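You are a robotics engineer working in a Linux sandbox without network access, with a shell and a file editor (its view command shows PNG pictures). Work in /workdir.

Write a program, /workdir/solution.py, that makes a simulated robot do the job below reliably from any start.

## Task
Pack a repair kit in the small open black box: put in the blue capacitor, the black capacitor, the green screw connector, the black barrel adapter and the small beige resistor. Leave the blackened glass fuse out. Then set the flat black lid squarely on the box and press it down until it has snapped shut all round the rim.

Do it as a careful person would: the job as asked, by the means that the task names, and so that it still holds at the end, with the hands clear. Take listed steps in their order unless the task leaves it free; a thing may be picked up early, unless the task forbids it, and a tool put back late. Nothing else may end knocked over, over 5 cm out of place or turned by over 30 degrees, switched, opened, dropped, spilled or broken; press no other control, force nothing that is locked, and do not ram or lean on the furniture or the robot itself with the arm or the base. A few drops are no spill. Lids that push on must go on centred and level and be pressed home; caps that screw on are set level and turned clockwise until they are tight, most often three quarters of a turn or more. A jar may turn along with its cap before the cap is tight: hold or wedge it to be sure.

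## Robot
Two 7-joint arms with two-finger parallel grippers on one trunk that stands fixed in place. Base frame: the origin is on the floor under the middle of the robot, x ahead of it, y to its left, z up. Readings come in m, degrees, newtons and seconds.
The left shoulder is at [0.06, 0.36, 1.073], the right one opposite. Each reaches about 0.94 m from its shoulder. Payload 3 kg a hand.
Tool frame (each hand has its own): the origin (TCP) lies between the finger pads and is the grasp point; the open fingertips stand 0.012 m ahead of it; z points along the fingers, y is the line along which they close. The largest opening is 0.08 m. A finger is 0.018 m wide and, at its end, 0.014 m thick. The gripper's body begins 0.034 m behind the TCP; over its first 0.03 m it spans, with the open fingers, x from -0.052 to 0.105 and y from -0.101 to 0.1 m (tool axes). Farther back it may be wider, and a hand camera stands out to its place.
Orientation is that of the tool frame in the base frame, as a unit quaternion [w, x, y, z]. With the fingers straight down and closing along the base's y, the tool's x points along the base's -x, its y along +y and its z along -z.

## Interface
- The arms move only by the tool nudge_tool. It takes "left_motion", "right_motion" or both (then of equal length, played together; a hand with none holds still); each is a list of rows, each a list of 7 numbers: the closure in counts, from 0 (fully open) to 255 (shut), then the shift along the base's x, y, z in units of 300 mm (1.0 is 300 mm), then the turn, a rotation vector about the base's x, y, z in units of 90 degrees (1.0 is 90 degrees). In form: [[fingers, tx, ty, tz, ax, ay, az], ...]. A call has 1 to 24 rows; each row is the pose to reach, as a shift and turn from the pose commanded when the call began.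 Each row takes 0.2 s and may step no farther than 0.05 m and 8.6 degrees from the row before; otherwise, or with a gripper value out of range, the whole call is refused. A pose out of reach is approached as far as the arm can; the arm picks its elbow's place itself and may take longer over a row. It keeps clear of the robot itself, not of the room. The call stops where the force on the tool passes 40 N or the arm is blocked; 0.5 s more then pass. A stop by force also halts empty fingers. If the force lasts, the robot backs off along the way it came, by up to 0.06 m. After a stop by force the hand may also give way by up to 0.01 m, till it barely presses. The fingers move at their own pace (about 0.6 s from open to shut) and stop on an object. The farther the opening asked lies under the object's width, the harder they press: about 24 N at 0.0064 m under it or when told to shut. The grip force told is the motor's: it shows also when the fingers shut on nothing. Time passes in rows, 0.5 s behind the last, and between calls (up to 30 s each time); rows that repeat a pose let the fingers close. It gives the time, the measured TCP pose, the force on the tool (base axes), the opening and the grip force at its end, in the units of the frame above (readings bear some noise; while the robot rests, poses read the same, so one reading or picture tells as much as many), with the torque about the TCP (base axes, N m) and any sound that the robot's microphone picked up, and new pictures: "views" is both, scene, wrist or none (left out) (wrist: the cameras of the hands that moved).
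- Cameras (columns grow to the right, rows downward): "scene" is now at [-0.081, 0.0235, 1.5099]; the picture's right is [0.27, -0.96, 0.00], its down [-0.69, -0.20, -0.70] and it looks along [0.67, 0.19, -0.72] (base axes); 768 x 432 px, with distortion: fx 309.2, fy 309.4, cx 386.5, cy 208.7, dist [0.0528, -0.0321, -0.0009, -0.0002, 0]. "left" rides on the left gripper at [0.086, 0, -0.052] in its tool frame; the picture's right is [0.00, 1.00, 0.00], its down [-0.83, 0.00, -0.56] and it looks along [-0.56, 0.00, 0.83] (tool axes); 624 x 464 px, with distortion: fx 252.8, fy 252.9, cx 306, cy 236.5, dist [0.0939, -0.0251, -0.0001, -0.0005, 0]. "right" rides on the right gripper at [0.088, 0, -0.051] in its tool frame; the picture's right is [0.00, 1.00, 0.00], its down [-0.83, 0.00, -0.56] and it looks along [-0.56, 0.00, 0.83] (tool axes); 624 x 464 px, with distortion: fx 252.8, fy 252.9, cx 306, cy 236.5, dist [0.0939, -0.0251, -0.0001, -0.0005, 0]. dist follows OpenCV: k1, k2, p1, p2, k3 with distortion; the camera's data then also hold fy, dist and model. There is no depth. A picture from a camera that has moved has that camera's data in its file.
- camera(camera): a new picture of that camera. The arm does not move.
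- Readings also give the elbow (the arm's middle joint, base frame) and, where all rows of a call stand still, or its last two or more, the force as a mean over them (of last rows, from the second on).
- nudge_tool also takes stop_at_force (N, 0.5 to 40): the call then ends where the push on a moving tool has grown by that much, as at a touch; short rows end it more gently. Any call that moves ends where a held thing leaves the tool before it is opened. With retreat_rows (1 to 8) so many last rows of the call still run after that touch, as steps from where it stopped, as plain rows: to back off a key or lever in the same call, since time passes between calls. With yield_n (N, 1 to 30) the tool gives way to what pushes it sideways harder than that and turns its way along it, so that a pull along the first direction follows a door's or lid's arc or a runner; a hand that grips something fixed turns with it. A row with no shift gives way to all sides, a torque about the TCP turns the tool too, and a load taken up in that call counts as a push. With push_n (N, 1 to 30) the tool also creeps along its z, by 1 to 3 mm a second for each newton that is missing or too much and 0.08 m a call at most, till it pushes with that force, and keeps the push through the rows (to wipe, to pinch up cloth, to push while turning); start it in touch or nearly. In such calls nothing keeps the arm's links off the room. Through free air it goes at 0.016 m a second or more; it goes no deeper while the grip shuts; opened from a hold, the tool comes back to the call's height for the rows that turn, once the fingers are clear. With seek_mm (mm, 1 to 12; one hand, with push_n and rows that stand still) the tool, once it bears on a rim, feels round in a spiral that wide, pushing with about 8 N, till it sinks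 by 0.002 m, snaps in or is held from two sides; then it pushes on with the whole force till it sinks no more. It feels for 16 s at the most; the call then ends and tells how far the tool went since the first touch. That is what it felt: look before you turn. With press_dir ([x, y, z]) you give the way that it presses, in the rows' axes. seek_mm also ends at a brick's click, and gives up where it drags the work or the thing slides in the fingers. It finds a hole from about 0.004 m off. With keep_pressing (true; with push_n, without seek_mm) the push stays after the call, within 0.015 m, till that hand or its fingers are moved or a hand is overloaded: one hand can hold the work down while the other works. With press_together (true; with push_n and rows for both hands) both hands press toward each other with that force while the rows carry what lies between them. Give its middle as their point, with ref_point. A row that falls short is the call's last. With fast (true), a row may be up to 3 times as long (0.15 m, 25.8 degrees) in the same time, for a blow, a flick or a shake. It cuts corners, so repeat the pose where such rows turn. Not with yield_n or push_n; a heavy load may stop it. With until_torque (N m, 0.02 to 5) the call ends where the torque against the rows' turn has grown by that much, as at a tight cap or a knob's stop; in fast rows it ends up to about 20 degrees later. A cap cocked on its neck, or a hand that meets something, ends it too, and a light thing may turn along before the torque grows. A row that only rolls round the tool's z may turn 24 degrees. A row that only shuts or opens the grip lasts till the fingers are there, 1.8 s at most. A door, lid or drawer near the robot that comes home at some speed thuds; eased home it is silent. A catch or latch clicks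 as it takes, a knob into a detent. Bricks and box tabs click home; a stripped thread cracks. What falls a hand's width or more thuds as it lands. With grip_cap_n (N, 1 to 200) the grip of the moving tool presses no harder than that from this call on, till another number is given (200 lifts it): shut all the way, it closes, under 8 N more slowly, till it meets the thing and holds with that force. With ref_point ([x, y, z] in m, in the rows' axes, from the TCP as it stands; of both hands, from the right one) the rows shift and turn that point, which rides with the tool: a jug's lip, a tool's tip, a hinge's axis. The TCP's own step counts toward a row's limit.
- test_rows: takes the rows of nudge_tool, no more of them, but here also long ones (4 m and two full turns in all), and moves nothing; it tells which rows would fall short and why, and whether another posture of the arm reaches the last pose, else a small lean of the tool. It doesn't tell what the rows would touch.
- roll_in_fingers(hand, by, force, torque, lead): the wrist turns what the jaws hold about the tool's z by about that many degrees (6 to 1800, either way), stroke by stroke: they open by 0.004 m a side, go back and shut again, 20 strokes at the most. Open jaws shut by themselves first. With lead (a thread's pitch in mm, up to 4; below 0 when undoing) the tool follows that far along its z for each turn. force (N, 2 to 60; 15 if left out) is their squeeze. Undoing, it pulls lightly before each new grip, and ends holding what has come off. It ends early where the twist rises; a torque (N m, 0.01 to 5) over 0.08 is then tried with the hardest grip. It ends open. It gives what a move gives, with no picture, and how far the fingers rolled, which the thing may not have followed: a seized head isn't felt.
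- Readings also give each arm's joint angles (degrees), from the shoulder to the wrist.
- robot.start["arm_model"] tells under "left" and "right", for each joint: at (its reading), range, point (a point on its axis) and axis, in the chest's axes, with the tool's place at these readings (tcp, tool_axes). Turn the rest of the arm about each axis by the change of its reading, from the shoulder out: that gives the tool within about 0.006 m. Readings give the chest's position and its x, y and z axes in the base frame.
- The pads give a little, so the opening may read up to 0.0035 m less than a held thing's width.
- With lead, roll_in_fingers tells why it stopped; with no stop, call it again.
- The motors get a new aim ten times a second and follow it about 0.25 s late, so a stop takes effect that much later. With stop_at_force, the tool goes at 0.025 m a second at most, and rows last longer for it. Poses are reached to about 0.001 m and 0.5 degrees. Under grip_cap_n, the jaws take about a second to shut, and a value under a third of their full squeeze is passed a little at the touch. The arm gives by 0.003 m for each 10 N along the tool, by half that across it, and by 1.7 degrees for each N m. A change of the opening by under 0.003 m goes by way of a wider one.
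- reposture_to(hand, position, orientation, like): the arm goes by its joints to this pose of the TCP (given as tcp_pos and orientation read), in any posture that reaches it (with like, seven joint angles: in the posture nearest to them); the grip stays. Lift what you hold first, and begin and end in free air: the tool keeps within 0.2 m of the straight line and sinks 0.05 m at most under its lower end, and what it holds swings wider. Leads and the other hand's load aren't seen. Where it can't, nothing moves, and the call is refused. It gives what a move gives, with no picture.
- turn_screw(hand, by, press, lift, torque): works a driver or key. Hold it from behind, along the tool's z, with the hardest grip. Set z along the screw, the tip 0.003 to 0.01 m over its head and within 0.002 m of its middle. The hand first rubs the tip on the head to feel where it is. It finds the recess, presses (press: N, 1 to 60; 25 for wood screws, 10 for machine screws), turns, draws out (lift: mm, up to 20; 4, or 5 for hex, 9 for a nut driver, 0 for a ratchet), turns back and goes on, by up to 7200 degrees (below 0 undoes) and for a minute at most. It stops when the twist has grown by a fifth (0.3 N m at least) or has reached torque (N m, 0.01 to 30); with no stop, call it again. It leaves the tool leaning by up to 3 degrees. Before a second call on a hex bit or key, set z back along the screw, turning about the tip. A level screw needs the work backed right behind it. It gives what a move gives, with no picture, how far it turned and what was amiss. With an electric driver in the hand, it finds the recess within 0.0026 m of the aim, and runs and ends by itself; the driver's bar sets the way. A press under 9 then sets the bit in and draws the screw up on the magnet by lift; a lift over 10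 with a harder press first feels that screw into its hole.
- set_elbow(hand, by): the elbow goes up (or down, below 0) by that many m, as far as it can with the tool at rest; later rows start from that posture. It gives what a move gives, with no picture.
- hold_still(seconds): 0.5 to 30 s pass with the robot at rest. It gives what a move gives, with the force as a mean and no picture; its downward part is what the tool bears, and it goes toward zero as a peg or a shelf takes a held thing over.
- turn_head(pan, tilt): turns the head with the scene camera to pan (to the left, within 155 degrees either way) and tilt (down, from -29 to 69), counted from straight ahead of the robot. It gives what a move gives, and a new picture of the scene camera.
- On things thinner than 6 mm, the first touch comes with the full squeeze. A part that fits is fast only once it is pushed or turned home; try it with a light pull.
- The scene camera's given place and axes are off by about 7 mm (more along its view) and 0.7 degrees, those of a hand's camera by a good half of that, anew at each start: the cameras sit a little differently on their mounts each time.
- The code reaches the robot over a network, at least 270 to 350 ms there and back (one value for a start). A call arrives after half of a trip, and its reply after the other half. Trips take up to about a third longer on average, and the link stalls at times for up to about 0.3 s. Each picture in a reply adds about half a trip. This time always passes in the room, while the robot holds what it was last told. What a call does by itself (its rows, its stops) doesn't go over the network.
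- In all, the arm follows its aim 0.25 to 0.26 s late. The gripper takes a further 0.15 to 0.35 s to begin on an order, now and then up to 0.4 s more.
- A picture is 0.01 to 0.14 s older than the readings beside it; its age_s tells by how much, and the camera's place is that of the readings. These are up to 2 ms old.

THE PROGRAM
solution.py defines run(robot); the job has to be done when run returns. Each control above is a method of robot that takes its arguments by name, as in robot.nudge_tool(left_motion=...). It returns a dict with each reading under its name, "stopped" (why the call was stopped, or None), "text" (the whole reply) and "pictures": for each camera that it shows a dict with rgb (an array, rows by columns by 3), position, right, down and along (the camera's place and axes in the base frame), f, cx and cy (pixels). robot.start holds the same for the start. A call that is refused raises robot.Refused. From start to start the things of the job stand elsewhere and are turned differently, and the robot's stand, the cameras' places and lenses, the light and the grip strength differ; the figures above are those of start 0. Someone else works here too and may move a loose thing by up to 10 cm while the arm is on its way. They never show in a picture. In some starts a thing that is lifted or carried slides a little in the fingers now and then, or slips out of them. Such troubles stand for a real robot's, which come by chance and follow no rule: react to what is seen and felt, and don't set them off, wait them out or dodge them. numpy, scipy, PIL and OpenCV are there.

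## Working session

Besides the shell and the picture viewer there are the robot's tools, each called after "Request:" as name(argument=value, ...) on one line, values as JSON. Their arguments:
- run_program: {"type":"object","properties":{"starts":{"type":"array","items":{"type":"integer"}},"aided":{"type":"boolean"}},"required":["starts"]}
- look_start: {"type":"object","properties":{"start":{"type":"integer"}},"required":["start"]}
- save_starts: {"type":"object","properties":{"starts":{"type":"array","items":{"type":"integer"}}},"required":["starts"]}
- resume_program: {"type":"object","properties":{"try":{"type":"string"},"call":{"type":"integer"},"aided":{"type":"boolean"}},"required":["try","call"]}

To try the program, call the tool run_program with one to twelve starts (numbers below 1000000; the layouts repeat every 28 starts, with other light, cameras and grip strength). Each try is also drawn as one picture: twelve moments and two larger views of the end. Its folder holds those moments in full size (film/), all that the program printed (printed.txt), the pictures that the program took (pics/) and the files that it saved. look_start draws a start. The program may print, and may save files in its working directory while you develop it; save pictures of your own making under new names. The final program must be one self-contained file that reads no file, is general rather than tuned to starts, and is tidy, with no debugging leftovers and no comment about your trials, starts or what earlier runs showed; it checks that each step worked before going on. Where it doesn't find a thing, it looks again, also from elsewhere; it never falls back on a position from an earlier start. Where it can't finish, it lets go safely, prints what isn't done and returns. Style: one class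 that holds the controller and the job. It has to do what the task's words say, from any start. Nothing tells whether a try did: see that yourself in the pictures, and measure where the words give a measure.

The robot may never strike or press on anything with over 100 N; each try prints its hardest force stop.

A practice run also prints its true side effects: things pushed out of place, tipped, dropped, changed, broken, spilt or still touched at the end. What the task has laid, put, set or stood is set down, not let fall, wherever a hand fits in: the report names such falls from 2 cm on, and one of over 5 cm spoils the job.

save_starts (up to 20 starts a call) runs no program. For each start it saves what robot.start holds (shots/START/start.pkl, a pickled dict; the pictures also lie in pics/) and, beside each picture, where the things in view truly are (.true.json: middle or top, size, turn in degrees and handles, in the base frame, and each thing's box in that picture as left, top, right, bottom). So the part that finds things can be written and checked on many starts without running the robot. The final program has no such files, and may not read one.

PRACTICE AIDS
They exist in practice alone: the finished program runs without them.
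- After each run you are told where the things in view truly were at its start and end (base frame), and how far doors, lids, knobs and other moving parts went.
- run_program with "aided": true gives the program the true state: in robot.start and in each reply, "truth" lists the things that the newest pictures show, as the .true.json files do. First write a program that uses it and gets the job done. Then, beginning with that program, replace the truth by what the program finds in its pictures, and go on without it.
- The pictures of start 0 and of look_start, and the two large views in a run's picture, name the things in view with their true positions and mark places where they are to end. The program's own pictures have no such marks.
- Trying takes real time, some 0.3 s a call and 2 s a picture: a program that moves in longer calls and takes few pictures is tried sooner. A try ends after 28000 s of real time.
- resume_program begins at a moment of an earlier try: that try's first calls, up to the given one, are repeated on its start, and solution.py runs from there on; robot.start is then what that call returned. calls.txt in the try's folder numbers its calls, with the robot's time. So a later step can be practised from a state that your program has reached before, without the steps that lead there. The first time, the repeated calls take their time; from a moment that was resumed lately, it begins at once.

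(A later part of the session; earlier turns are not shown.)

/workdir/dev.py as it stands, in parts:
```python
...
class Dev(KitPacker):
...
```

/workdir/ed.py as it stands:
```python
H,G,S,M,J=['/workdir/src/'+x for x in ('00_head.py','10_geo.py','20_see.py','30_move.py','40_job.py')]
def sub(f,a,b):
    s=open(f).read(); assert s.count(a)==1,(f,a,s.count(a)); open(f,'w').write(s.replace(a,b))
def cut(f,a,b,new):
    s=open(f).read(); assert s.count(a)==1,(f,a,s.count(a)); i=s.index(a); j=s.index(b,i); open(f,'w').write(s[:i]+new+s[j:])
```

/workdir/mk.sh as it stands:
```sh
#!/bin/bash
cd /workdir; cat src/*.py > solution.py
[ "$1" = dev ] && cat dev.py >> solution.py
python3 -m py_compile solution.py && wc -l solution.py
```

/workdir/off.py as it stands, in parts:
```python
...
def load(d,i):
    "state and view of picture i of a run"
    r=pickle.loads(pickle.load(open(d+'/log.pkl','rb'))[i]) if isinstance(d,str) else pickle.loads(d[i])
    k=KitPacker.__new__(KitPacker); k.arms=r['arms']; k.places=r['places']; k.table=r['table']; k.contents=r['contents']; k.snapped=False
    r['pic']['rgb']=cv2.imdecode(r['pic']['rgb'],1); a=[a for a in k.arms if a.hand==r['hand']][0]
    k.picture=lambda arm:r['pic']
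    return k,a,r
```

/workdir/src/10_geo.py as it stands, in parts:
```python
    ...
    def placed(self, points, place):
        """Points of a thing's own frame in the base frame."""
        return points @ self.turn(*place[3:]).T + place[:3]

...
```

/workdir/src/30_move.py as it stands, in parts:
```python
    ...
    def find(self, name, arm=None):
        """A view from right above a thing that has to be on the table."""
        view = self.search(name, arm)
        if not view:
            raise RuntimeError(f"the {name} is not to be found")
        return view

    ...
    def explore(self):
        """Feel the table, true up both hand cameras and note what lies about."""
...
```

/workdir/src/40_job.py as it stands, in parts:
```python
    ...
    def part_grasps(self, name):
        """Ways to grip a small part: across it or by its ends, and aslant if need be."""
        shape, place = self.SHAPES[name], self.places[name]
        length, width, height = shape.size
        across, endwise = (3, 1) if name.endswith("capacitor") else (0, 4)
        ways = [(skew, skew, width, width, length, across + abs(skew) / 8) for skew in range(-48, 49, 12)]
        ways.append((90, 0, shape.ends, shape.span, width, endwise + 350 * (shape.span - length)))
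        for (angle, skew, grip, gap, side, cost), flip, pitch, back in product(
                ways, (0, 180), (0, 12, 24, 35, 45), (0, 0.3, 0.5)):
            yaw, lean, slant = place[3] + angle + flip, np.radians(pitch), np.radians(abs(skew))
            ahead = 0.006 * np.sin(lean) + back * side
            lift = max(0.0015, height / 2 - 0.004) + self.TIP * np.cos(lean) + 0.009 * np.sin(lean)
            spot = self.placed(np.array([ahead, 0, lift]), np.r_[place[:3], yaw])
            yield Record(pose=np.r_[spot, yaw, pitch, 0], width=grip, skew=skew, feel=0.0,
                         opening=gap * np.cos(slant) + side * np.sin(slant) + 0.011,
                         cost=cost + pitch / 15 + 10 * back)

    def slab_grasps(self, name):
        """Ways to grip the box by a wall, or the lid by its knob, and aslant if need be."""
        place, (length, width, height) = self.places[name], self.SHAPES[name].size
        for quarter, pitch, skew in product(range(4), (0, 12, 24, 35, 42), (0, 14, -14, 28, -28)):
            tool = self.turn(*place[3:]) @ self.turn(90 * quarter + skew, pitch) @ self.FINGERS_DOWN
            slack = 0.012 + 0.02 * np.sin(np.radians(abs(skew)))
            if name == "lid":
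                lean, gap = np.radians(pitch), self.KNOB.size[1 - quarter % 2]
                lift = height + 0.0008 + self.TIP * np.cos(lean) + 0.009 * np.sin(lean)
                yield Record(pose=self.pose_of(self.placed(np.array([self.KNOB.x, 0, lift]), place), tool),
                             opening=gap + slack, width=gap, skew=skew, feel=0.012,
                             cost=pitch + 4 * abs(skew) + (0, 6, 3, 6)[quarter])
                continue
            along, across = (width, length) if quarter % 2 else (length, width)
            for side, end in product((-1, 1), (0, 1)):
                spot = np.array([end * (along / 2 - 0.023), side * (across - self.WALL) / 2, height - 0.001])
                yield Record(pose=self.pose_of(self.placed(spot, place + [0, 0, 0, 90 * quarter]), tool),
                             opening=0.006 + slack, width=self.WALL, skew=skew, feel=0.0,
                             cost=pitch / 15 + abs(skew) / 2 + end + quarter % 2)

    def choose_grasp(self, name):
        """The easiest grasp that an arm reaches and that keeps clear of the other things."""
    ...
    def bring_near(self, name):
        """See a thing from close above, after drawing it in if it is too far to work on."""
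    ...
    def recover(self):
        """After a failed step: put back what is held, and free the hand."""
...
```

Request:
run_program(starts=[5003,613452,129,142,20001,31013,47777,88002,123456,345678,567890,765432], aided=true)

```text
start 5003: the program ran to its end; ended at 258 s after 125 calls; force stops 0; side effects: none; picture: runs/043_start5003/film.png
truly, at the start (base frame, m): capacitor middle [0.7, 0.137, 0.748], turned 0.0 degrees; project box middle [0.702, 0.05, 0.756], turned -2.0 degrees; capacitor middle [0.79, 0.138, 0.748], turned 0.0 degrees; screw connector middle [0.83, 0.088, 0.745], turned 21.0 degrees; barrel adapter middle [0.66, -0.088, 0.746], turned 0.0 degrees; small resistor middle [0.743, 0.29, 0.744], turned -172.0 degrees; project box lid middle [0.75, -0.17, 0.744], turned 0.0 degrees
truly, at the end (base frame, m): capacitor middle [0.699, 0.069, 0.752], turned 91.0 degrees; project box middle [0.703, 0.05, 0.756], turned 0.0 degrees; capacitor middle [0.7, 0.034, 0.752], turned 91.0 degrees; screw connector middle [0.701, 0.052, 0.749], turned 90.0 degrees; barrel adapter middle [0.728, 0.052, 0.751], turned -89.0 degrees; small resistor middle [0.675, 0.051, 0.748], turned 0.0 degrees; microfibre cloth middle [0.761, 0.466, 0.743]; project box lid middle [0.703, 0.05, 0.778], turned 0.0 degrees
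The kit is packed and the lid is shut.
clock 258 cpu 8 pics 28

start 613452: the program ran to its end; ended at 390 s after 196 calls; force stops 0; side effects: none; picture: runs/043_start613452/film.png
truly, at the start (base frame, m): capacitor middle [0.7, 0.187, 0.748], turned 0.0 degrees; project box middle [0.844, 0.043, 0.756], turned -178.0 degrees; capacitor middle [0.79, 0.188, 0.748], turned 0.0 degrees; screw connector middle [0.618, 0.054, 0.745], turned 4.0 degrees; barrel adapter middle [0.66, -0.038, 0.746], turned 0.0 degrees; small resistor middle [0.657, 0.046, 0.744], turned -44.0 degrees; project box lid middle [0.75, -0.12, 0.744], turned 0.0 degrees; blackened fuse middle [0.88, -0.03, 0.743], turned 0.0 degrees
truly, at the end (base frame, m): capacitor middle [0.621, 0.165, 0.752], turned 91.0 degrees; project box middle [0.624, 0.143, 0.756], turned -179.0 degrees; screw connector middle [0.624, 0.145, 0.749], turned -88.0 degrees; barrel adapter middle [0.652, 0.143, 0.751], turned -89.0 degrees; project box lid middle [0.624, 0.143, 0.778], turned 1.0 degrees; microfibre cloth middle [0.761, 0.521, 0.743]
Setback: the box has been moved.
The black capacitor is nowhere on the table, so it is taken to be in the box.
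The kit is packed and the lid is shut.
clock 390 cpu 16 pics 56

start 129: the program ran to its end; ended at 317 s after 156 calls; force stops 0; side effects: none; picture: runs/043_start129/film.png
truly, at the start (base frame, m): capacitor middle [0.75, 0.187, 0.748], turned 0.0 degrees; project box middle [0.603, -0.005, 0.756], turned 171.0 degrees; capacitor middle [0.84, 0.188, 0.748], turned 0.0 degrees; screw connector middle [0.658, -0.101, 0.745], turned 177.0 degrees; barrel adapter middle [0.71, -0.038, 0.746], turned 0.0 degrees; small resistor middle [0.668, 0.186, 0.744], turned 163.0 degrees; project box lid middle [0.8, -0.12, 0.744], turned 0.0 degrees
truly, at the end (base frame, m): project box middle [0.603, -0.001, 0.756], turned 170.0 degrees; microfibre cloth middle [0.811, 0.521, 0.743]; project box lid middle [0.603, -0.001, 0.778], turned -9.0 degrees
The black capacitor is nowhere on the table, so it is taken to be in the box.
The kit is packed and the lid is shut.
clock 316 cpu 11 pics 40

start 142: the program ran to its end; ended at 309 s after 145 calls; force stops 0; side effects: none; picture: runs/043_start142/film.png
truly, at the start (base frame, m): capacitor middle [0.7, 0.137, 0.748], turned 0.0 degrees; project box middle [0.756, -0.032, 0.756], turned 172.0 degrees; capacitor middle [0.79, 0.138, 0.748], turned 0.0 degrees; screw connector middle [0.72, 0.195, 0.745], turned 133.0 degrees; barrel adapter middle [0.66, -0.088, 0.746], turned 0.0 degrees; small resistor middle [0.628, 0.082, 0.744], turned 98.0 degrees; project box lid middle [0.75, -0.17, 0.744], turned 0.0 degrees; microfibre cloth middle [0.761, 0.471, 0.743]; blackened fuse middle [0.88, -0.08, 0.743], turned 0.0 degrees
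truly, at the end (base frame, m): capacitor middle [0.721, -0.015, 0.752], turned 79.0 degrees; project box middle [0.721, 0.007, 0.756], turned 170.0 degrees; capacitor middle [0.728, 0.023, 0.752], turned 80.0 degrees; screw connector middle [0.724, 0.007, 0.749], turned 80.0 degrees; barrel adapter middle [0.697, 0.01, 0.751], turned 83.0 degrees; small resistor middle [0.747, 0.002, 0.748], turned 171.0 degrees; microfibre cloth middle [0.761, 0.471, 0.743]
The kit is packed and the lid is shut.
clock 309 cpu 9 pics 31

start 20001: the program ran to its end; ended at 290 s after 135 calls; force stops 0; side effects: none; picture: runs/043_start20001/film.png
truly, at the start (base frame, m): capacitor middle [0.7, 0.187, 0.748], turned 0.0 degrees; project box middle [0.749, 0.087, 0.756], turned -143.0 degrees; capacitor middle [0.79, 0.188, 0.748], turned 0.0 degrees; screw connector middle [0.709, 0.3, 0.745], turned 90.0 degrees; barrel adapter middle [0.66, -0.038, 0.746], turned 0.0 degrees; small resistor middle [0.588, 0.08, 0.744], turned -39.0 degrees; project box lid middle [0.75, -0.12, 0.744], turned 0.0 degrees; blackened fuse middle [0.88, -0.03, 0.743], turned 0.0 degrees
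truly, at the end (base frame, m): capacitor middle [0.568, 0.198, 0.752], turned 127.0 degrees; project box middle [0.582, 0.184, 0.756], turned -142.0 degrees; capacitor middle [0.592, 0.166, 0.752], turned 128.0 degrees; screw connector middle [0.58, 0.183, 0.749], turned 127.0 degrees; barrel adapter middle [0.604, 0.201, 0.751], turned -52.0 degrees; small resistor middle [0.559, 0.167, 0.748], turned 39.0 degrees; project box lid middle [0.582, 0.184, 0.778], turned 38.0 degrees; microfibre cloth middle [0.761, 0.521, 0.743]
The kit is packed and the lid is shut.
clock 290 cpu 9 pics 30

start 31013: the program ran to its end; ended at 285 s after 134 calls; force stops 0; side effects: none; picture: runs/043_start31013/film.png
truly, at the start (base frame, m): capacitor middle [0.75, 0.187, 0.748], turned 0.0 degrees; project box middle [0.603, -0.005, 0.756], turned 171.0 degrees; capacitor middle [0.84, 0.188, 0.748], turned 0.0 degrees; screw connector middle [0.658, -0.101, 0.745], turned 177.0 degrees; barrel adapter middle [0.71, -0.038, 0.746], turned 0.0 degrees; small resistor middle [0.668, 0.186, 0.744], turned 163.0 degrees; project box lid middle [0.8, -0.12, 0.744], turned 0.0 degrees; blackened fuse middle [0.93, -0.03, 0.743], turned 0.0 degrees
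truly, at the end (base frame, m): capacitor middle [0.603, -0.022, 0.752], turned 81.0 degrees; project box middle [0.605, -0.001, 0.756], turned 171.0 degrees; capacitor middle [0.61, 0.011, 0.752], turned 79.0 degrees; screw connector middle [0.637, -0.006, 0.749], turned 170.0 degrees; barrel adapter middle [0.579, 0.005, 0.751], turned 81.0 degrees; small resistor middle [0.616, -0.004, 0.752], turned 170.0 degrees; microfibre cloth middle [0.811, 0.521, 0.743]; project box lid middle [0.605, -0.001, 0.778], turned -9.0 degrees
The kit is packed and the lid is shut.
clock 285 cpu 9 pics 29

start 47777: the program ran to its end; ended at 384 s after 185 calls; force stops 0; side effects: none; picture: runs/043_start47777/film.png
truly, at the start (base frame, m): capacitor middle [0.7, 0.187, 0.748], turned 0.0 degrees; project box middle [0.749, 0.087, 0.756], turned -143.0 degrees; capacitor middle [0.79, 0.188, 0.748], turned 0.0 degrees; screw connector middle [0.709, 0.3, 0.745], turned 90.0 degrees; barrel adapter middle [0.66, -0.038, 0.746], turned 0.0 degrees; small resistor middle [0.588, 0.08, 0.744], turned -39.0 degrees; microfibre cloth middle [0.761, 0.521, 0.743]; project box lid middle [0.75, -0.12, 0.744], turned 0.0 degrees
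truly, at the end (base frame, m): capacitor middle [0.669, 0.082, 0.752], turned 127.0 degrees; project box middle [0.683, 0.069, 0.756], turned -143.0 degrees; capacitor middle [0.693, 0.051, 0.752], turned 127.0 degrees; screw connector middle [0.684, 0.068, 0.749], turned 127.0 degrees; barrel adapter middle [0.703, 0.085, 0.751], turned -54.0 degrees; small resistor middle [0.662, 0.053, 0.748], turned 37.0 degrees; microfibre cloth middle [0.761, 0.521, 0.743]; project box lid middle [0.683, 0.069, 0.778], turned 37.0 degrees
Setback: the screw connector has slipped out.
Setback: the screw connector has slipped out.
Setback: the lid has slipped out.
The kit is packed and the lid is shut.
clock 384 cpu 12 pics 41

start 88002: the program ran to its end; ended at 292 s after 138 calls; force stops 0; side effects: none; picture: runs/043_start88002/film.png
truly, at the start (base frame, m): capacitor middle [0.75, 0.087, 0.748], turned 0.0 degrees; project box middle [0.719, 0.176, 0.756], turned -150.0 degrees; capacitor middle [0.84, 0.088, 0.748], turned 0.0 degrees; screw connector middle [0.828, 0.04, 0.745], turned 30.0 degrees; barrel adapter middle [0.71, -0.138, 0.746], turned 0.0 degrees; small resistor middle [0.761, 0.02, 0.744], turned -174.0 degrees; project box lid middle [0.8, -0.22, 0.744], turned 0.0 degrees; blackened fuse middle [0.93, -0.13, 0.743], turned 0.0 degrees; microfibre cloth middle [0.811, 0.421, 0.743]
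truly, at the end (base frame, m): capacitor middle [0.676, -0.032, 0.752], turned 119.0 degrees; project box middle [0.686, -0.043, 0.756], turned -151.0 degrees; capacitor middle [0.689, -0.061, 0.752], turned 112.0 degrees; screw connector middle [0.686, -0.045, 0.749], turned 117.0 degrees; barrel adapter middle [0.708, -0.03, 0.751], turned -59.0 degrees; small resistor middle [0.661, -0.058, 0.748], turned 30.0 degrees; microfibre cloth middle [0.811, 0.421, 0.743]; project box lid middle [0.686, -0.043, 0.778], turned 29.0 degrees
The kit is packed and the lid is shut.
clock 292 cpu 9 pics 30

start 123456: the program ran to its end; ended at 285 s after 132 calls; force stops 0; side effects: none; picture: runs/043_start123456/film.png
truly, at the start (base frame, m): capacitor middle [0.7, 0.187, 0.748], turned 0.0 degrees; project box middle [0.566, -0.04, 0.756], turned -175.0 degrees; capacitor middle [0.79, 0.188, 0.748], turned 0.0 degrees; screw connector middle [0.797, 0.234, 0.745], turned 89.0 degrees; barrel adapter middle [0.66, -0.038, 0.746], turned 0.0 degrees; small resistor middle [0.645, 0.212, 0.744], turned 79.0 degrees; project box lid middle [0.75, -0.12, 0.744], turned 0.0 degrees; microfibre cloth middle [0.761, 0.521, 0.743]
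truly, at the end (base frame, m): capacitor middle [0.562, -0.017, 0.752], turned 95.0 degrees; project box middle [0.567, -0.039, 0.756], turned -175.0 degrees; capacitor middle [0.565, -0.056, 0.752], turned 94.0 degrees; screw connector middle [0.566, -0.039, 0.749], turned 94.0 degrees; barrel adapter middle [0.592, -0.034, 0.751], turned -86.0 degrees; small resistor middle [0.54, -0.041, 0.748], turned 4.0 degrees; microfibre cloth middle [0.761, 0.521, 0.743]; project box lid middle [0.567, -0.039, 0.778], turned 5.0 degrees
The kit is packed and the lid is shut.
clock 284 cpu 10 pics 31

start 345678: the program ran to its end; ended at 267 s after 133 calls; force stops 0; side effects: none; picture: runs/043_start345678/film.png
truly, at the start (base frame, m): capacitor middle [0.7, 0.137, 0.748], turned 0.0 degrees; project box middle [0.769, 0.033, 0.756], turned -13.0 degrees; capacitor middle [0.79, 0.138, 0.748], turned 0.0 degrees; screw connector middle [0.695, -0.054, 0.745], turned -19.0 degrees; barrel adapter middle [0.66, -0.088, 0.746], turned 0.0 degrees; small resistor middle [0.799, 0.234, 0.744], turned -166.0 degrees; project box lid middle [0.75, -0.17, 0.744], turned 0.0 degrees; blackened fuse middle [0.88, -0.08, 0.743], turned 0.0 degrees; microfibre cloth middle [0.761, 0.471, 0.743]
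truly, at the end (base frame, m): capacitor middle [0.711, 0.009, 0.752], turned 77.0 degrees; project box middle [0.712, 0.03, 0.756], turned -13.0 degrees; capacitor middle [0.72, 0.046, 0.752], turned 76.0 degrees; screw connector middle [0.714, 0.029, 0.749], turned 76.0 degrees; barrel adapter middle [0.69, 0.038, 0.751], turned 78.0 degrees; small resistor middle [0.74, 0.023, 0.748], turned 167.0 degrees; microfibre cloth middle [0.761, 0.471, 0.743]
The kit is packed and the lid is shut.
clock 267 cpu 9 pics 30

start 567890: the program ran to its end; ended at 322 s after 153 calls; force stops 0; side effects: none; picture: runs/043_start567890/film.png
truly, at the start (base frame, m): capacitor middle [0.7, 0.137, 0.748], turned 0.0 degrees; project box middle [0.918, 0.072, 0.756], turned -22.0 degrees; capacitor middle [0.79, 0.138, 0.748], turned 0.0 degrees; screw connector middle [0.61, -0.073, 0.745], turned -88.0 degrees; barrel adapter middle [0.66, -0.088, 0.746], turned 0.0 degrees; small resistor middle [0.823, 0.198, 0.744], turned -21.0 degrees; project box lid middle [0.75, -0.17, 0.744], turned 0.0 degrees; blackened fuse middle [0.88, -0.08, 0.743], turned 0.0 degrees
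truly, at the end (base frame, m): capacitor middle [0.72, -0.014, 0.752], turned 69.0 degrees; project box middle [0.724, 0.006, 0.756], turned -21.0 degrees; capacitor middle [0.735, 0.023, 0.752], turned 70.0 degrees; screw connector middle [0.727, 0.005, 0.749], turned -111.0 degrees; barrel adapter middle [0.7, 0.013, 0.751], turned 69.0 degrees; small resistor middle [0.747, -0.004, 0.748], turned -21.0 degrees; microfibre cloth middle [0.761, 0.471, 0.743]
Setback: the box is no longer where it was.
The kit is packed and the lid is shut.
clock 322 cpu 10 pics 35

start 765432: the program ran to its end; ended at 310 s after 135 calls; force stops 0; side effects: none; picture: runs/043_start765432/film.png
truly, at the start (base frame, m): capacitor middle [0.75, 0.187, 0.748], turned 0.0 degrees; project box middle [0.615, -0.053, 0.756], turned -145.0 degrees; capacitor middle [0.84, 0.188, 0.748], turned 0.0 degrees; screw connector middle [0.594, 0.267, 0.745], turned -63.0 degrees; barrel adapter middle [0.71, -0.038, 0.746], turned 0.0 degrees; small resistor middle [0.95, 0.249, 0.744], turned 130.0 degrees; project box lid middle [0.8, -0.12, 0.744], turned 0.0 degrees; microfibre cloth middle [0.811, 0.521, 0.743]
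truly, at the end (base frame, m): capacitor middle [0.6, -0.034, 0.752], turned 124.0 degrees; project box middle [0.614, -0.052, 0.756], turned -145.0 degrees; capacitor middle [0.625, -0.072, 0.752], turned 125.0 degrees; screw connector middle [0.614, -0.053, 0.749], turned -55.0 degrees; barrel adapter middle [0.634, -0.039, 0.75], turned -56.0 degrees; microfibre cloth middle [0.811, 0.521, 0.743]
Setback: the fingers have not got hold of the resistor.
Setback: the resistor is out of reach.
Setback: the resistor is out of reach.
Setback: the resistor is out of reach.
Setback: the resistor is out of reach.
Setback: the resistor is out of reach.
Setback: the resistor is out of reach.
Setback: the resistor is out of reach.
Setback: the resistor is out of reach.
Setback: the resistor is out of reach.
Not done: the resistor is not in the box.
Not done: the lid is not shut.
clock 310 cpu 10 pics 41
```

```bash
cd /workdir && cat tmp/d2.out | cut -c1-400; grep -n "resis" runs/043_start765432/trace.txt | cut -c1-200 | head -24; grep -A6 "grasp resis" runs/043_start765432/trace.txt | cut -c1-250; grep -h -E "estimate|table" runs/043*/trace.txt | tr '\n' ' '
```

```text
Traceback (most recent call last):
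  File "/workdir/d2.py", line 8, in <module>
    for d,i,k,a,v,r in views(('024_*',) if len(sys.argv)>1 else ('008_*','015_*','016_*','017_*','018_*','023_*','024_*','02[5-9]_*','03*')):
                       ~~~~~^^^^^^^^^^^^^^^^^^^^^^^^^^^^^^^^^^^^^^^^^^^^^^^^^^^^^^^^^^^^^^^^^^^^^^^^^^^^^^^^^^^^^^^^^^^^^^^^^^^^^^^^^^^^^^^^
  File "/workdir/ds.py", line 5, in views
    L=pickle.load(open(d+'/log.pkl','rb'))
                  ~~~~^^^^^^^^^^^^^^^^^^^
FileNotFoundError: [Errno 2] No such file or directory: 'runs/023_start7/log.pkl'
9:52   scan 6 lid:e-0.1,3.1,0.1 box:e-1.9,1.1,0.1 blue :e-0.2,3.3,0.0 screw:e-2.5,4.2,3.0 resis:e2.0,4.9,5.0 fuse:e0.4,-1.4,0.0 black:e0.1,2.9,0.0 barre:e0.0,7.6,0.0 [22, 46, 12, 76, -51, 50, -88]
20:89   scan 11 resis:e0.9,2.9,5.0 black:e-0.6,0.9,0.0 [17, 56, 2, 74, -48, 44, -82]
41:178   scan 20 resis:e-0.3,1.8,-1.0 [4, 69, 9, 53, -45, 32, -120]
42:178 grasp resistor left [0.9389, 0.2514, 0.7564, 177.0, 45.0, 0.0] skew 48 open 0.0334 w 0.009
43:180   scan 21 resis:e0.0,2.8,-1.0 [0, 68, 4, 65, -59, 1, -125]
47:200   scan 23 resis:e0.2,1.7,-1.0 [5, 69, 7, 53, -43, 33, -121]
51:212   scan 25 resis:e0.2,1.5,2.0 [3, 72, 10, 49, -42, 31, -128]
55:224   scan 27 resis:e0.1,1.5,2.0 [3, 72, 10, 49, -42, 32, -127]
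59:237   scan 29 resis:e0.2,1.5,2.0 [3, 72, 10, 49, -42, 31, -128]
63:249   scan 31 resis:e0.2,1.4,2.0 [3, 73, 11, 47, -41, 32, -130]
67:261   scan 33 resis:e0.1,1.8,2.0 [3, 72, 10, 49, -42, 32, -128]
71:273   scan 35 resis:e0.1,1.6,2.0 [4, 72, 9, 49, -42, 32, -128]
75:286   scan 37 resis:e0.1,1.5,2.0 [3, 72, 10, 49, -42, 32, -128]
79:298   scan 39 resis:e0.2,1.6,2.0 [3, 72, 10, 49, -41, 32, -129]
178 grasp resistor left [0.9389, 0.2514, 0.7564, 177.0, 45.0, 0.0] skew 48 open 0.0334 w 0.009
180   scan 21 resis:e0.0,2.8,-1.0 [0, 68, 4, 65, -59, 1, -125]
187 RECOVER
187 release left None [0.9393, 0.2518, 0.7552, -182.8832, 44.921, -0.076]
195   scan 22 lid:e1.6,2.2,0.0 box:e0.0,2.4,0.3 [43, 38, 3, 98, -51, 47, -63]
200   scan 23 resis:e0.2,1.7,-1.0 [5, 69, 7, 53, -43, 33, -121]
200 RECOVER
10 estimate 0.7492 32 table 0.8522 0.7402 9 estimate 0.7462 30 table 0.8173 0.7401 10 estimate 0.7442 31 table 0.8018 0.7403 9 estimate 0.7544 32 table 0.8156 0.74 9 estimate 0.7585 32 table 0.8358 0.7401 9 estimate 0.7358 27 table 0.8101 0.7401 9 estimate 0.7554 31 table 0.8153 0.74 9 estimate 0.7665 32 table 0.8064 0.7402 10 estimate 0.7412 30 table 0.8315 0.7401 9 estimate 0.7434 30 table 0.791 0.7401 10 estimate 0.7458 31 table 0.8542 0.7401 8 estimate 0.7464 29 table 0.8064 0.74 
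```

```bash
cd /workdir && cat ds.py; sed -i "s/^\( *\)L=pickle.load(open(d+'\/log.pkl','rb'))/\1if not glob.glob(d+'\/log.pkl'): continue\n&/" ds.py; sed -i "s/'03\*')/'03*','04*')/" d2.py; (nohup python3 d2.py > tmp/d2.out 2>&1 &) ; python3 - <<'E'
from off import *
d=pickle.load(open('runs/043_start765432/log.pkl','rb'))
ims=[]
for i in (20,21,23,25):
    k,a,r=load(d,i)
    print(i,[(t['centre'],t['yaw'],t['tilt']) for t in r['truth'] if 'resis' in t['name']],k.places['resistor'],a.shoulder)
    ims.append(r['pic']['rgb'])
cv2.imwrite('tmp/a.png',np.hstack(ims[:3])[...,::-1])
print(765432%28)
for dd in sorted(glob.glob('runs/043*')):
    k,a,r=load(dd,0); print(dd,[np.round(a.shoulder,3) for a in k.arms])
E
grep -n -E " 18[0-9]\.[0-9]" runs/043_start765432/calls.txt | cut -c1-260 | head
```

```text
from off import *
def views(pats=('008_*','015_*','016_*','017_*','018_*','023_*')):
    for pat in pats:
      for d in sorted(glob.glob('runs/'+pat)):
        L=pickle.load(open(d+'/log.pkl','rb'))
        if '008' in d:
            S=pickle.load(open('shots/'+d.split('start')[1]+'/start.pkl','rb')); k=mkp(S)
            for h,a in k.A.items():
                R=[r for r in L if r['hand']==h and r['tag'] in('high','survey')]; a.width=R[0]['width']
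                k.calibrate(a,[k.make_view(a,r['pic']) for r in R])
            for i,r in enumerate(L):
                if r['tag']=='high': continue
                a=k.A[r['hand']]; a.width=r['width']
                yield d,i,k,a,k.make_view(a,r['pic']),r
        else:
            for i in range(len(L)):
                if len(L)>60 and i>30 and i%13: continue
                k,a,r=load(L,i)
                if i<4: 
                    k2,_,_=load(L,min(6,len(L)-1))
                    for x,y in zip(k.arms,k2.arms): x.eye,x.axes=y.eye,y.axes
                    k.table=k2.table
                try: yield d,i,k,a,k.look(a),r
                except RuntimeError: pass
20 [([0.95, 0.249, 0.744], 130.0, 0)] [  0.95201648   0.25394261   0.7401     135.        ] [0.0601 0.36   1.0732]
21 [([0.95, 0.249, 0.744], 130.0, 0)] [  0.9497368    0.25080985   0.7401     129.        ] [0.0601 0.36   1.0732]
23 [([0.964, 0.251, 0.744], -179.0, 0)] [  0.95004783   0.25178968   0.7401     129.        ] [0.0601 0.36   1.0732]
25 [([0.964, 0.251, 0.744], -179.0, 0)] [  0.96418598   0.25274868   0.7401     180.        ] [0.0601 0.36   1.0732]
24
runs/043_start123456 [array([ 0.06 , -0.36 ,  1.073]), array([0.06 , 0.36 , 1.073])]
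runs/043_start129 [array([ 0.06 , -0.36 ,  1.073]), array([0.06 , 0.36 , 1.073])]
runs/043_start142 [array([ 0.06 , -0.36 ,  1.073]), array([0.06 , 0.36 , 1.073])]
runs/043_start20001 [array([ 0.06 , -0.36 ,  1.073]), array([0.06 , 0.36 , 1.073])]
runs/043_start31013 [array([ 0.06 , -0.36 ,  1.073]), array([0.06 , 0.36 , 1.073])]
runs/043_start345678 [array([ 0.06 , -0.36 ,  1.073]), array([0.06 , 0.36 , 1.073])]
runs/043_start47777 [array([ 0.06 , -0.36 ,  1.073]), array([0.06 , 0.36 , 1.073])]
runs/043_start5003 [array([ 0.06 , -0.36 ,  1.073]), array([0.06 , 0.36 , 1.073])]
runs/043_start567890 [array([ 0.06 , -0.36 ,  1.073]), array([0.06 , 0.36 , 1.073])]
runs/043_start613452 [array([ 0.06 , -0.36 ,  1.073]), array([0.06 , 0.36 , 1.073])]
runs/043_start765432 [array([ 0.06 , -0.36 ,  1.073]), array([0.06 , 0.36 , 1.073])]
runs/043_start88002 [array([ 0.06 , -0.36 ,  1.073]), array([0.06 , 0.36 , 1.073])]
82:82 180.0 s nudge_tool
83:83 180.3 s camera
84:84 185.2 s nudge_tool
85:85 186.8 s nudge_tool
86:86 188.3 s nudge_tool
```

View /workdir/tmp/a.png

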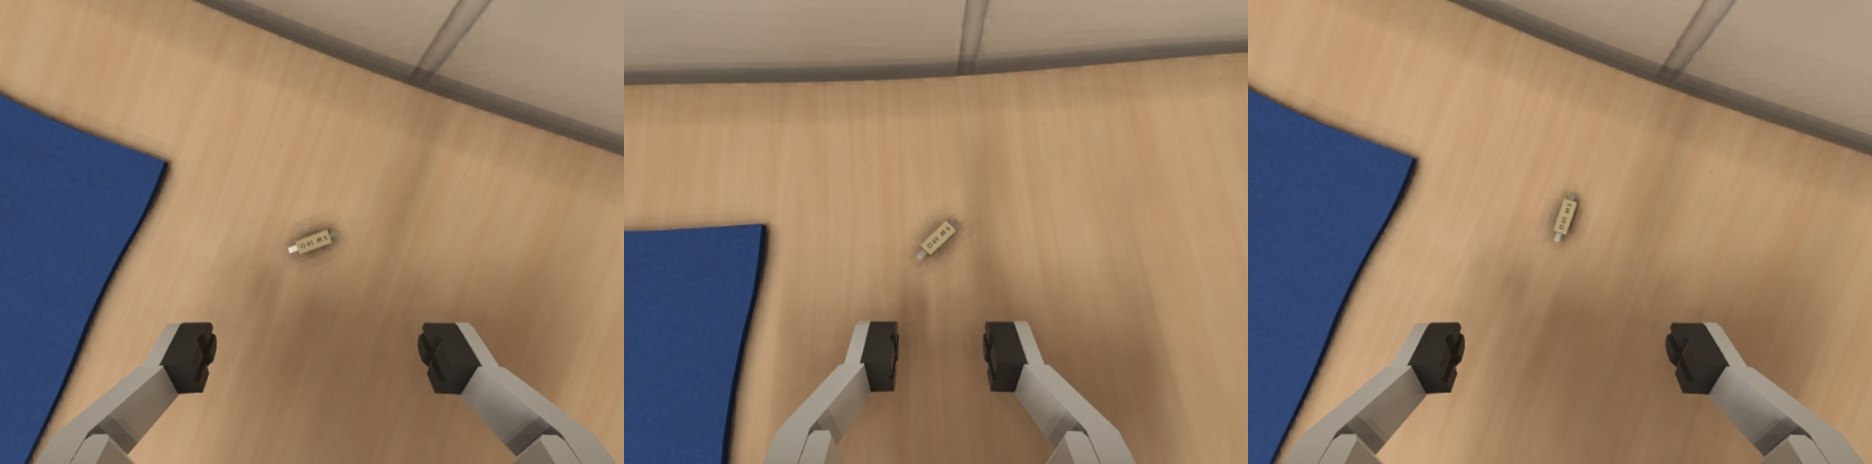

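```bash
cd /workdir && for d in runs/*_start{24,52,108,136}; do [ -f $d/trace.txt ] && grep -H -E "grasp resis|took resis" $d/trace.txt | head -2| cut -c6-160; done; cat > far.py <<'E'

def _work(s):
    s.explore()
    for name in ONLY:
        try: s.bring_near(name); print('ok',name,[l.split(' ',3)[3] for l in s.OUT if ' took ' in l or ' grasp ' in l][-2:])
        except RuntimeError as e: print('FAIL',e,s.arms[1].width,[l for l in s.OUT if ' grasp ' in l][-1:]); s.recover(); s.find(name)
        print([w for l in s.OUT for w in l.split() if w.startswith(name[:5]+':')][-3:])
Dev.work=_work
ONLY=['resistor']
E
python3 - <<'E'
from ed import *
cut(J,'''            yaw, lean, slant = place[3] + angle + flip''','''    def slab_grasps''','''            yaw, lean, slant = place[3] + angle + flip, np.radians(pitch), np.radians(skew)
            ahead = 0.006 * np.sin(lean) + back * side
            aside = 0.55 * back * side * np.sin(slant)  # one finger turns it straight before the other meets it
            lift = max(0.0015, height / 2 - 0.004) + self.TIP * np.cos(lean) + 0.009 * np.sin(lean)
            spot = self.placed(np.array([ahead, aside, lift]), np.r_[place[:3], yaw])
            yield Record(pose=np.r_[spot, yaw, pitch, 0], width=grip, skew=skew, feel=0.0,
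                         opening=gap * np.cos(slant) + abs(side * np.sin(slant) + 2 * aside) + 0.011,
                         cost=cost + pitch / 15 + 10 * back)

''')
E
python3 - <<'E'
from off import *
d=pickle.load(open('runs/043_start765432/log.pkl','rb'))
k,a,r=load(d,21); k.missed=[]
g=k.choose_grasp('resistor'); print(g.pose,g.skew,g.opening)
import json
for s in range(28):
    T={}
    for f in glob.glob(f'shots/{s}/**/*.true.json',recursive=True):
        j=json.load(open(f)); j=j if isinstance(j,list) else j.get('things',j)
        for t in j: T[t['name'],round(t['centre'][0],2)]=t
    o=[(n[0][:14],round(min(np.hypot(t['centre'][0]-.06,t['centre'][1]-y) for y in (.36,-.36)),3)) for n,t in T.items() if 'fuse' not in n[0]]
    o=[x for x in o if x[1]>0.85]
    if o: print(s,o)
E
```

```text
017_start24/trace.txt:181 grasp resistor left [0.9383, 0.2512, 0.7563, 168.0, 45.0, 0.0] skew 36 open 0.0312 w 0.009
017_start24/trace.txt:190 took resistor 0.0081 [0.4899, -0.392, -1.2492]
029_start52/trace.txt:175 grasp resistor left [0.9405, 0.2495, 0.7564, 177.0, 45.0, 0.0] skew 48 open 0.0334 w 0.009
029_start52/trace.txt:185 took resistor 0.0078 [-0.1508, 0.8634, -0.8492]
[  0.93876784   0.24868339   0.75644924 177.          45.
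   0.        ] 48 0.03876659305069828
7 [('small resistor', np.float64(0.867))]
10 [('project box', np.float64(0.862))]
22 [('project box', np.float64(0.905))]
24 [('small resistor', np.float64(0.897))]
25 [('small resistor', np.float64(0.872))]
27 [('project box', np.float64(0.862))]
```

```bash
cd /workdir && python3 - <<'E'
from ed import *
sub(J,"aside = 0.55 * back * side * np.sin(slant)  # one finger turns it straight before the other meets it","aside = min(back, 0.27) * side * np.sin(slant)  # one finger turns it straight before the other meets it")
E
./mk.sh dev; cat far.py >> solution.py; python3 -c "print([24+28*k for k in range(1001,1012)])"
```

```text
1209 solution.py
[28052, 28080, 28108, 28136, 28164, 28192, 28220, 28248, 28276, 28304, 28332]
```

Request:
run_program(starts=[765432,28052,28080,28108,28136,28164,28192,28220], aided=true)

```text
start 765432: the program ran to its end; ended at 78 s after 36 calls; force stops 0; side effects: none; picture: runs/044_start765432/film.png
truly, at the start (base frame, m): capacitor middle [0.75, 0.187, 0.748], turned 0.0 degrees; project box middle [0.615, -0.053, 0.756], turned -145.0 degrees; capacitor middle [0.84, 0.188, 0.748], turned 0.0 degrees; screw connector middle [0.594, 0.267, 0.745], turned -63.0 degrees; barrel adapter middle [0.71, -0.038, 0.746], turned 0.0 degrees; small resistor middle [0.95, 0.249, 0.744], turned 130.0 degrees; project box lid middle [0.8, -0.12, 0.744], turned 0.0 degrees; microfibre cloth middle [0.811, 0.521, 0.743]
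truly, at the end (base frame, m): capacitor middle [0.75, 0.187, 0.748], turned 0.0 degrees; project box middle [0.615, -0.053, 0.756], turned -145.0 degrees; capacitor middle [0.84, 0.188, 0.748], turned 0.0 degrees; barrel adapter middle [0.71, -0.038, 0.746], turned 0.0 degrees; small resistor middle [0.925, 0.242, 0.744], turned 179.0 degrees; microfibre cloth middle [0.811, 0.521, 0.743]; project box lid middle [0.8, -0.12, 0.744], turned 0.0 degrees
ok resistor ['left [0.9388, 0.2471, 0.7563, 177.0, 45.0, 0.0] skew 48 open 0.0422 w 0.009', '0.0079 [0.5454, -0.2967, 0.0508]']
['resis:e-0.2,1.9,-1.0', 'resis:e-0.0,2.1,-1.0', 'resis:e-0.3,2.1,-2.0']
clock 77 cpu 3 pics 10

start 28052: the program ran to its end; ended at 61 s after 30 calls; force stops 0; side effects: none; picture: runs/044_start28052/film.png
truly, at the start (base frame, m): capacitor middle [0.75, 0.187, 0.748], turned 0.0 degrees; project box middle [0.615, -0.053, 0.756], turned -145.0 degrees; capacitor middle [0.84, 0.188, 0.748], turned 0.0 degrees; screw connector middle [0.594, 0.267, 0.745], turned -63.0 degrees; barrel adapter middle [0.71, -0.038, 0.746], turned 0.0 degrees; small resistor middle [0.95, 0.249, 0.744], turned 130.0 degrees; microfibre cloth middle [0.811, 0.521, 0.743]; project box lid middle [0.8, -0.12, 0.744], turned 0.0 degrees
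truly, at the end (base frame, m): capacitor middle [0.75, 0.187, 0.748], turned 0.0 degrees; project box middle [0.615, -0.053, 0.756], turned -145.0 degrees; capacitor middle [0.84, 0.188, 0.748], turned 0.0 degrees; screw connector middle [0.594, 0.267, 0.745], turned -63.0 degrees; barrel adapter middle [0.71, -0.038, 0.746], turned 0.0 degrees; small resistor middle [0.94, 0.149, 0.744], turned 119.0 degrees; blackened fuse middle [0.93, -0.03, 0.743], turned 0.0 degrees; project box lid middle [0.8, -0.12, 0.744], turned 0.0 degrees; microfibre cloth middle [0.811, 0.521, 0.743]
FAIL the resistor is out of reach 0.08 []
['resis:e-0.9,-1.8,1.0', 'resis:e-0.7,-1.4,1.0', 'resis:e-0.9,-0.8,1.0']
clock 60 cpu 3 pics 11

start 28080: the program ran to its end; ended at 77 s after 33 calls; force stops 0; side effects: none; picture: runs/044_start28080/film.png
truly, at the start (base frame, m): capacitor middle [0.75, 0.187, 0.748], turned 0.0 degrees; project box middle [0.615, -0.053, 0.756], turned -145.0 degrees; capacitor middle [0.84, 0.188, 0.748], turned 0.0 degrees; screw connector middle [0.594, 0.267, 0.745], turned -63.0 degrees; barrel adapter middle [0.71, -0.038, 0.746], turned 0.0 degrees; small resistor middle [0.95, 0.249, 0.744], turned 130.0 degrees; project box lid middle [0.8, -0.12, 0.744], turned 0.0 degrees; microfibre cloth middle [0.811, 0.521, 0.743]; blackened fuse middle [0.93, -0.03, 0.743], turned 0.0 degrees
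truly, at the end (base frame, m): capacitor middle [0.75, 0.187, 0.748], turned 0.0 degrees; project box middle [0.615, -0.053, 0.756], turned -145.0 degrees; capacitor middle [0.84, 0.188, 0.748], turned 0.0 degrees; barrel adapter middle [0.71, -0.038, 0.746], turned 0.0 degrees; small resistor middle [0.984, 0.239, 0.744], turned -160.0 degrees; microfibre cloth middle [0.811, 0.521, 0.743]; project box lid middle [0.8, -0.12, 0.744], turned 0.0 degrees
FAIL the fingers have not got hold of the resistor 0.0 ['58 grasp resistor left [0.9381, 0.2461, 0.7563, 177.0, 45.0, 0.0] skew 48 open 0.0422 w 0.009']
['resis:e-0.3,1.3,5.0', 'resis:e-0.0,1.2,1.0', 'resis:e-0.7,1.7,1.0']
clock 76 cpu 3 pics 11

start 28108: the program ran to its end; ended at 86 s after 42 calls; force stops 0; side effects: none; picture: runs/044_start28108/film.png
truly, at the start (base frame, m): capacitor middle [0.75, 0.187, 0.748], turned 0.0 degrees; project box middle [0.615, -0.053, 0.756], turned -145.0 degrees; capacitor middle [0.84, 0.188, 0.748], turned 0.0 degrees; screw connector middle [0.594, 0.267, 0.745], turned -63.0 degrees; barrel adapter middle [0.71, -0.038, 0.746], turned 0.0 degrees; small resistor middle [0.95, 0.249, 0.744], turned 130.0 degrees; project box lid middle [0.8, -0.12, 0.744], turned 0.0 degrees
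truly, at the end (base frame, m): capacitor middle [0.75, 0.187, 0.748], turned 0.0 degrees; project box middle [0.615, -0.053, 0.756], turned -145.0 degrees; capacitor middle [0.84, 0.188, 0.748], turned 0.0 degrees; screw connector middle [0.594, 0.267, 0.745], turned -63.0 degrees; barrel adapter middle [0.71, -0.038, 0.746], turned 0.0 degrees; small resistor middle [0.924, 0.241, 0.744], turned 178.0 degrees; microfibre cloth middle [0.811, 0.521, 0.743]; project box lid middle [0.8, -0.12, 0.744], turned 0.0 degrees
ok resistor ['left [0.9396, 0.2463, 0.7565, 177.0, 45.0, 0.0] skew 48 open 0.0422 w 0.009', '0.0075 [-0.7692, -0.405, -0.8492]']
['resis:e0.6,1.1,-1.0', 'resis:e1.3,1.9,-1.0', 'resis:e1.3,2.7,-1.0']
clock 86 cpu 4 pics 13

start 28136: the program ran to its end; ended at 77 s after 36 calls; force stops 0; side effects: none; picture: runs/044_start28136/film.png
truly, at the start (base frame, m): capacitor middle [0.75, 0.187, 0.748], turned 0.0 degrees; project box middle [0.615, -0.053, 0.756], turned -145.0 degrees; capacitor middle [0.84, 0.188, 0.748], turned 0.0 degrees; screw connector middle [0.594, 0.267, 0.745], turned -63.0 degrees; barrel adapter middle [0.71, -0.038, 0.746], turned 0.0 degrees; small resistor middle [0.95, 0.249, 0.744], turned 130.0 degrees; project box lid middle [0.8, -0.12, 0.744], turned 0.0 degrees; microfibre cloth middle [0.811, 0.521, 0.743]
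truly, at the end (base frame, m): capacitor middle [0.75, 0.187, 0.748], turned 0.0 degrees; project box middle [0.615, -0.053, 0.756], turned -145.0 degrees; capacitor middle [0.84, 0.188, 0.748], turned 0.0 degrees; screw connector middle [0.594, 0.267, 0.745], turned -63.0 degrees; barrel adapter middle [0.71, -0.038, 0.746], turned 0.0 degrees; small resistor middle [0.92, 0.249, 0.744], turned 175.0 degrees; microfibre cloth middle [0.811, 0.521, 0.743]; project box lid middle [0.8, -0.12, 0.744], turned 0.0 degrees
ok resistor ['left [0.9403, 0.2463, 0.7565, 174.0, 45.0, 0.0] skew 48 open 0.0422 w 0.009', '0.0077 [-0.1407, 0.0085, -0.1492]']
['resis:e1.6,0.5,-4.0', 'resis:e1.9,0.4,-1.0', 'resis:e1.5,1.0,-1.0']
clock 76 cpu 3 pics 10

start 28164: the program ran to its end; ended at 78 s after 36 calls; force stops 0; side effects: none; picture: runs/044_start28164/film.png
truly, at the start (base frame, m): capacitor middle [0.75, 0.187, 0.748], turned 0.0 degrees; project box middle [0.615, -0.053, 0.756], turned -145.0 degrees; capacitor middle [0.84, 0.188, 0.748], turned 0.0 degrees; screw connector middle [0.594, 0.267, 0.745], turned -63.0 degrees; barrel adapter middle [0.71, -0.038, 0.746], turned 0.0 degrees; small resistor middle [0.95, 0.249, 0.744], turned 130.0 degrees; project box lid middle [0.8, -0.12, 0.744], turned 0.0 degrees; blackened fuse middle [0.93, -0.03, 0.743], turned 0.0 degrees
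truly, at the end (base frame, m): capacitor middle [0.75, 0.187, 0.748], turned 0.0 degrees; project box middle [0.615, -0.053, 0.756], turned -145.0 degrees; capacitor middle [0.84, 0.188, 0.748], turned 0.0 degrees; screw connector middle [0.594, 0.267, 0.745], turned -63.0 degrees; barrel adapter middle [0.71, -0.038, 0.746], turned 0.0 degrees; small resistor middle [0.923, 0.242, 0.744], turned 179.0 degrees; microfibre cloth middle [0.811, 0.521, 0.743]; project box lid middle [0.8, -0.12, 0.744], turned 0.0 degrees
ok resistor ['left [0.9393, 0.2461, 0.7564, 177.0, 45.0, 0.0] skew 48 open 0.0422 w 0.009', '0.0078 [0.3085, 0.4284, -1.0492]']
['resis:e0.4,0.9,-1.0', 'resis:e0.7,1.6,-1.0', 'resis:e-0.4,1.0,-2.0']
clock 77 cpu 3 pics 10

start 28192: the program ran to its end; ended at 68 s after 33 calls; force stops 0; side effects: none; picture: runs/044_start28192/film.png
truly, at the start (base frame, m): capacitor middle [0.75, 0.187, 0.748], turned 0.0 degrees; project box middle [0.615, -0.053, 0.756], turned -145.0 degrees; capacitor middle [0.84, 0.188, 0.748], turned 0.0 degrees; screw connector middle [0.594, 0.267, 0.745], turned -63.0 degrees; barrel adapter middle [0.71, -0.038, 0.746], turned 0.0 degrees; small resistor middle [0.95, 0.249, 0.744], turned 130.0 degrees; project box lid middle [0.8, -0.12, 0.744], turned 0.0 degrees; microfibre cloth middle [0.811, 0.521, 0.743]
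truly, at the end (base frame, m): capacitor middle [0.75, 0.187, 0.748], turned 0.0 degrees; project box middle [0.658, -0.138, 0.756], turned -145.0 degrees; capacitor middle [0.84, 0.188, 0.748], turned 0.0 degrees; screw connector middle [0.594, 0.267, 0.745], turned -63.0 degrees; barrel adapter middle [0.71, -0.038, 0.746], turned 0.0 degrees; small resistor middle [0.95, 0.249, 0.744], turned 130.0 degrees; blackened fuse middle [0.93, -0.03, 0.743], turned 0.0 degrees; microfibre cloth middle [0.811, 0.521, 0.743]; project box lid middle [0.8, -0.12, 0.744], turned 0.0 degrees
FAIL the fingers have not got hold of the resistor 0.0 ['52 grasp resistor left [0.9454, 0.2512, 0.7893, 183.0, 45.0, 0.0] skew 48 open 0.0334 w 0.009']
['resis:e-0.4,2.4,5.0', 'resis:e-1.3,-0.3,5.0', 'resis:e-0.1,2.5,5.0']
clock 67 cpu 3 pics 11

start 28220: the program ran to its end; ended at 84 s after 40 calls; force stops 0; side effects: none; picture: runs/044_start28220/film.png
truly, at the start (base frame, m): capacitor middle [0.75, 0.187, 0.748], turned 0.0 degrees; project box middle [0.615, -0.053, 0.756], turned -145.0 degrees; capacitor middle [0.84, 0.188, 0.748], turned 0.0 degrees; screw connector middle [0.594, 0.267, 0.745], turned -63.0 degrees; barrel adapter middle [0.71, -0.038, 0.746], turned 0.0 degrees; small resistor middle [0.95, 0.249, 0.744], turned 130.0 degrees; project box lid middle [0.8, -0.12, 0.744], turned 0.0 degrees
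truly, at the end (base frame, m): capacitor middle [0.75, 0.187, 0.748], turned 0.0 degrees; project box middle [0.644, 0.038, 0.756], turned -146.0 degrees; capacitor middle [0.84, 0.188, 0.748], turned 0.0 degrees; barrel adapter middle [0.71, -0.038, 0.746], turned 0.0 degrees; small resistor middle [1.013, 0.161, 0.744], turned -175.0 degrees; blackened fuse middle [0.93, -0.03, 0.743], turned 0.0 degrees; project box lid middle [0.8, -0.12, 0.744], turned 0.0 degrees; microfibre cloth middle [0.811, 0.521, 0.743]
FAIL the fingers have not got hold of the resistor 0.0 ['66 grasp resistor left [0.938, 0.2449, 0.7563, 177.0, 45.0, 0.0] skew 48 open 0.0422 w 0.009']
['resis:e-0.6,0.9,5.0', 'resis:e-0.6,-0.9,85.0', 'resis:e-0.1,0.3,-89.0']
clock 83 cpu 4 pics 14
```

```bash
cd /workdir && cat tmp/d2.out | cut -c1-900; head -8 runs/044_start28192/trace.txt | cut -c1-200; tail -9 runs/044_start28220/trace.txt | cut -c1-200; python3 - <<'E'
from off import *
ims=[]
for dd,ii in (('28192',(0,1,2)),):
  d=pickle.load(open(f'runs/044_start{dd}/log.pkl','rb'))
  for i in ii:
    k,a,r=load(d,i)
    print(i,r['clock'],[(t['centre'],t['yaw'],t['tilt']) for t in r['truth'] if 'project box'== t['name']])
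    ims.append(r['pic']['rgb'])
cv2.imwrite('tmp/a.png',np.hstack(ims[:3])[...,::-1])
E
```

```text
9 estimate 0.7419
21   call [] stopped in row 3 (right hand): the force 3 [0.7036, -0.14, 0.7852, 168.7501, 0.1365, 0.2169] [0.2, -1.0, 1.2] 0.0201
25   call [] stopped in row 10 (right hand): the forc 2.5 [0.7031, -0.1399, 0.7853, 168.7501, 0.1365, 0.2169] [-0.9, 0.0, 0.1] 0.0201
25 table 0.8438 0.773
32 calib right True [-0.4498, 1.3483, -2.7529]
32   scan 4 lid:e-141.5,-19.5,34.9 barre:e0.8,-6.3,0.0 [21, 44, 14, 76, -51, 53, -89]
32   scan 4 lid:e-139.7,-17.4,35.0 resis:e-16.0,-30.8,-25.0 fuse:e-13.8,-4.1,0.0 black:e-4.0,-25.7,0.0 barre:e10.6,3.0,0.0 [21, 44, 14, 76, -51, 53, -89]
45 calib left True [0.3292, -1.4644, -0.5872]
62   scan 9 blue :e-0.8,1.5,3.0 screw:593,268,120 resis:e2.2,0.8,5.0 black:e0.1,-0.3,-3.0 [-2, 48, 25, 73, -60, 54, -93]
62   scan 9 blue :e-0.1,1.5,3.0 resis:e-0.0,1.5,2.0 fuse:e-0.5,-5.4,0.0 black:e-0.8,0.4,0.0 [-2, 48, 25, 73, -60, 54, -93]
66   scan 10 resis:e-1.0,-0.2,-1.0 [-4, 70, 24, 56, -63, 36, -115]
66 grasp resistor left [0.938, 0.2449, 0.7563, 177.0, 45.0, 0.0] skew 48 open 0.0422 w 0.009
68   scan 11 resis:e-0.6,0.9,5.0 [-9, 71, 20, 62, -80, 9, -117]
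75 RECOVER
75 release left None [0.9373, 0.2454, 0.7552, -183.244, 44.9154, -0.3491]
80   scan 12 resis:e-0.6,-0.9,85.0 [-6, 70, 27, 57, -68, 37, -112]
83   scan 13 resis:e-0.1,0.3,-89.0 [8, 85, 20, 26, -44, 40, -140]
0 6.2 [([0.615, -0.053, 0.756], -145.0, 0)]
1 8.9 [([0.615, -0.053, 0.756], -145.0, 0)]
2 12.9 [([0.615, -0.053, 0.756], -145.0, 0)]
```

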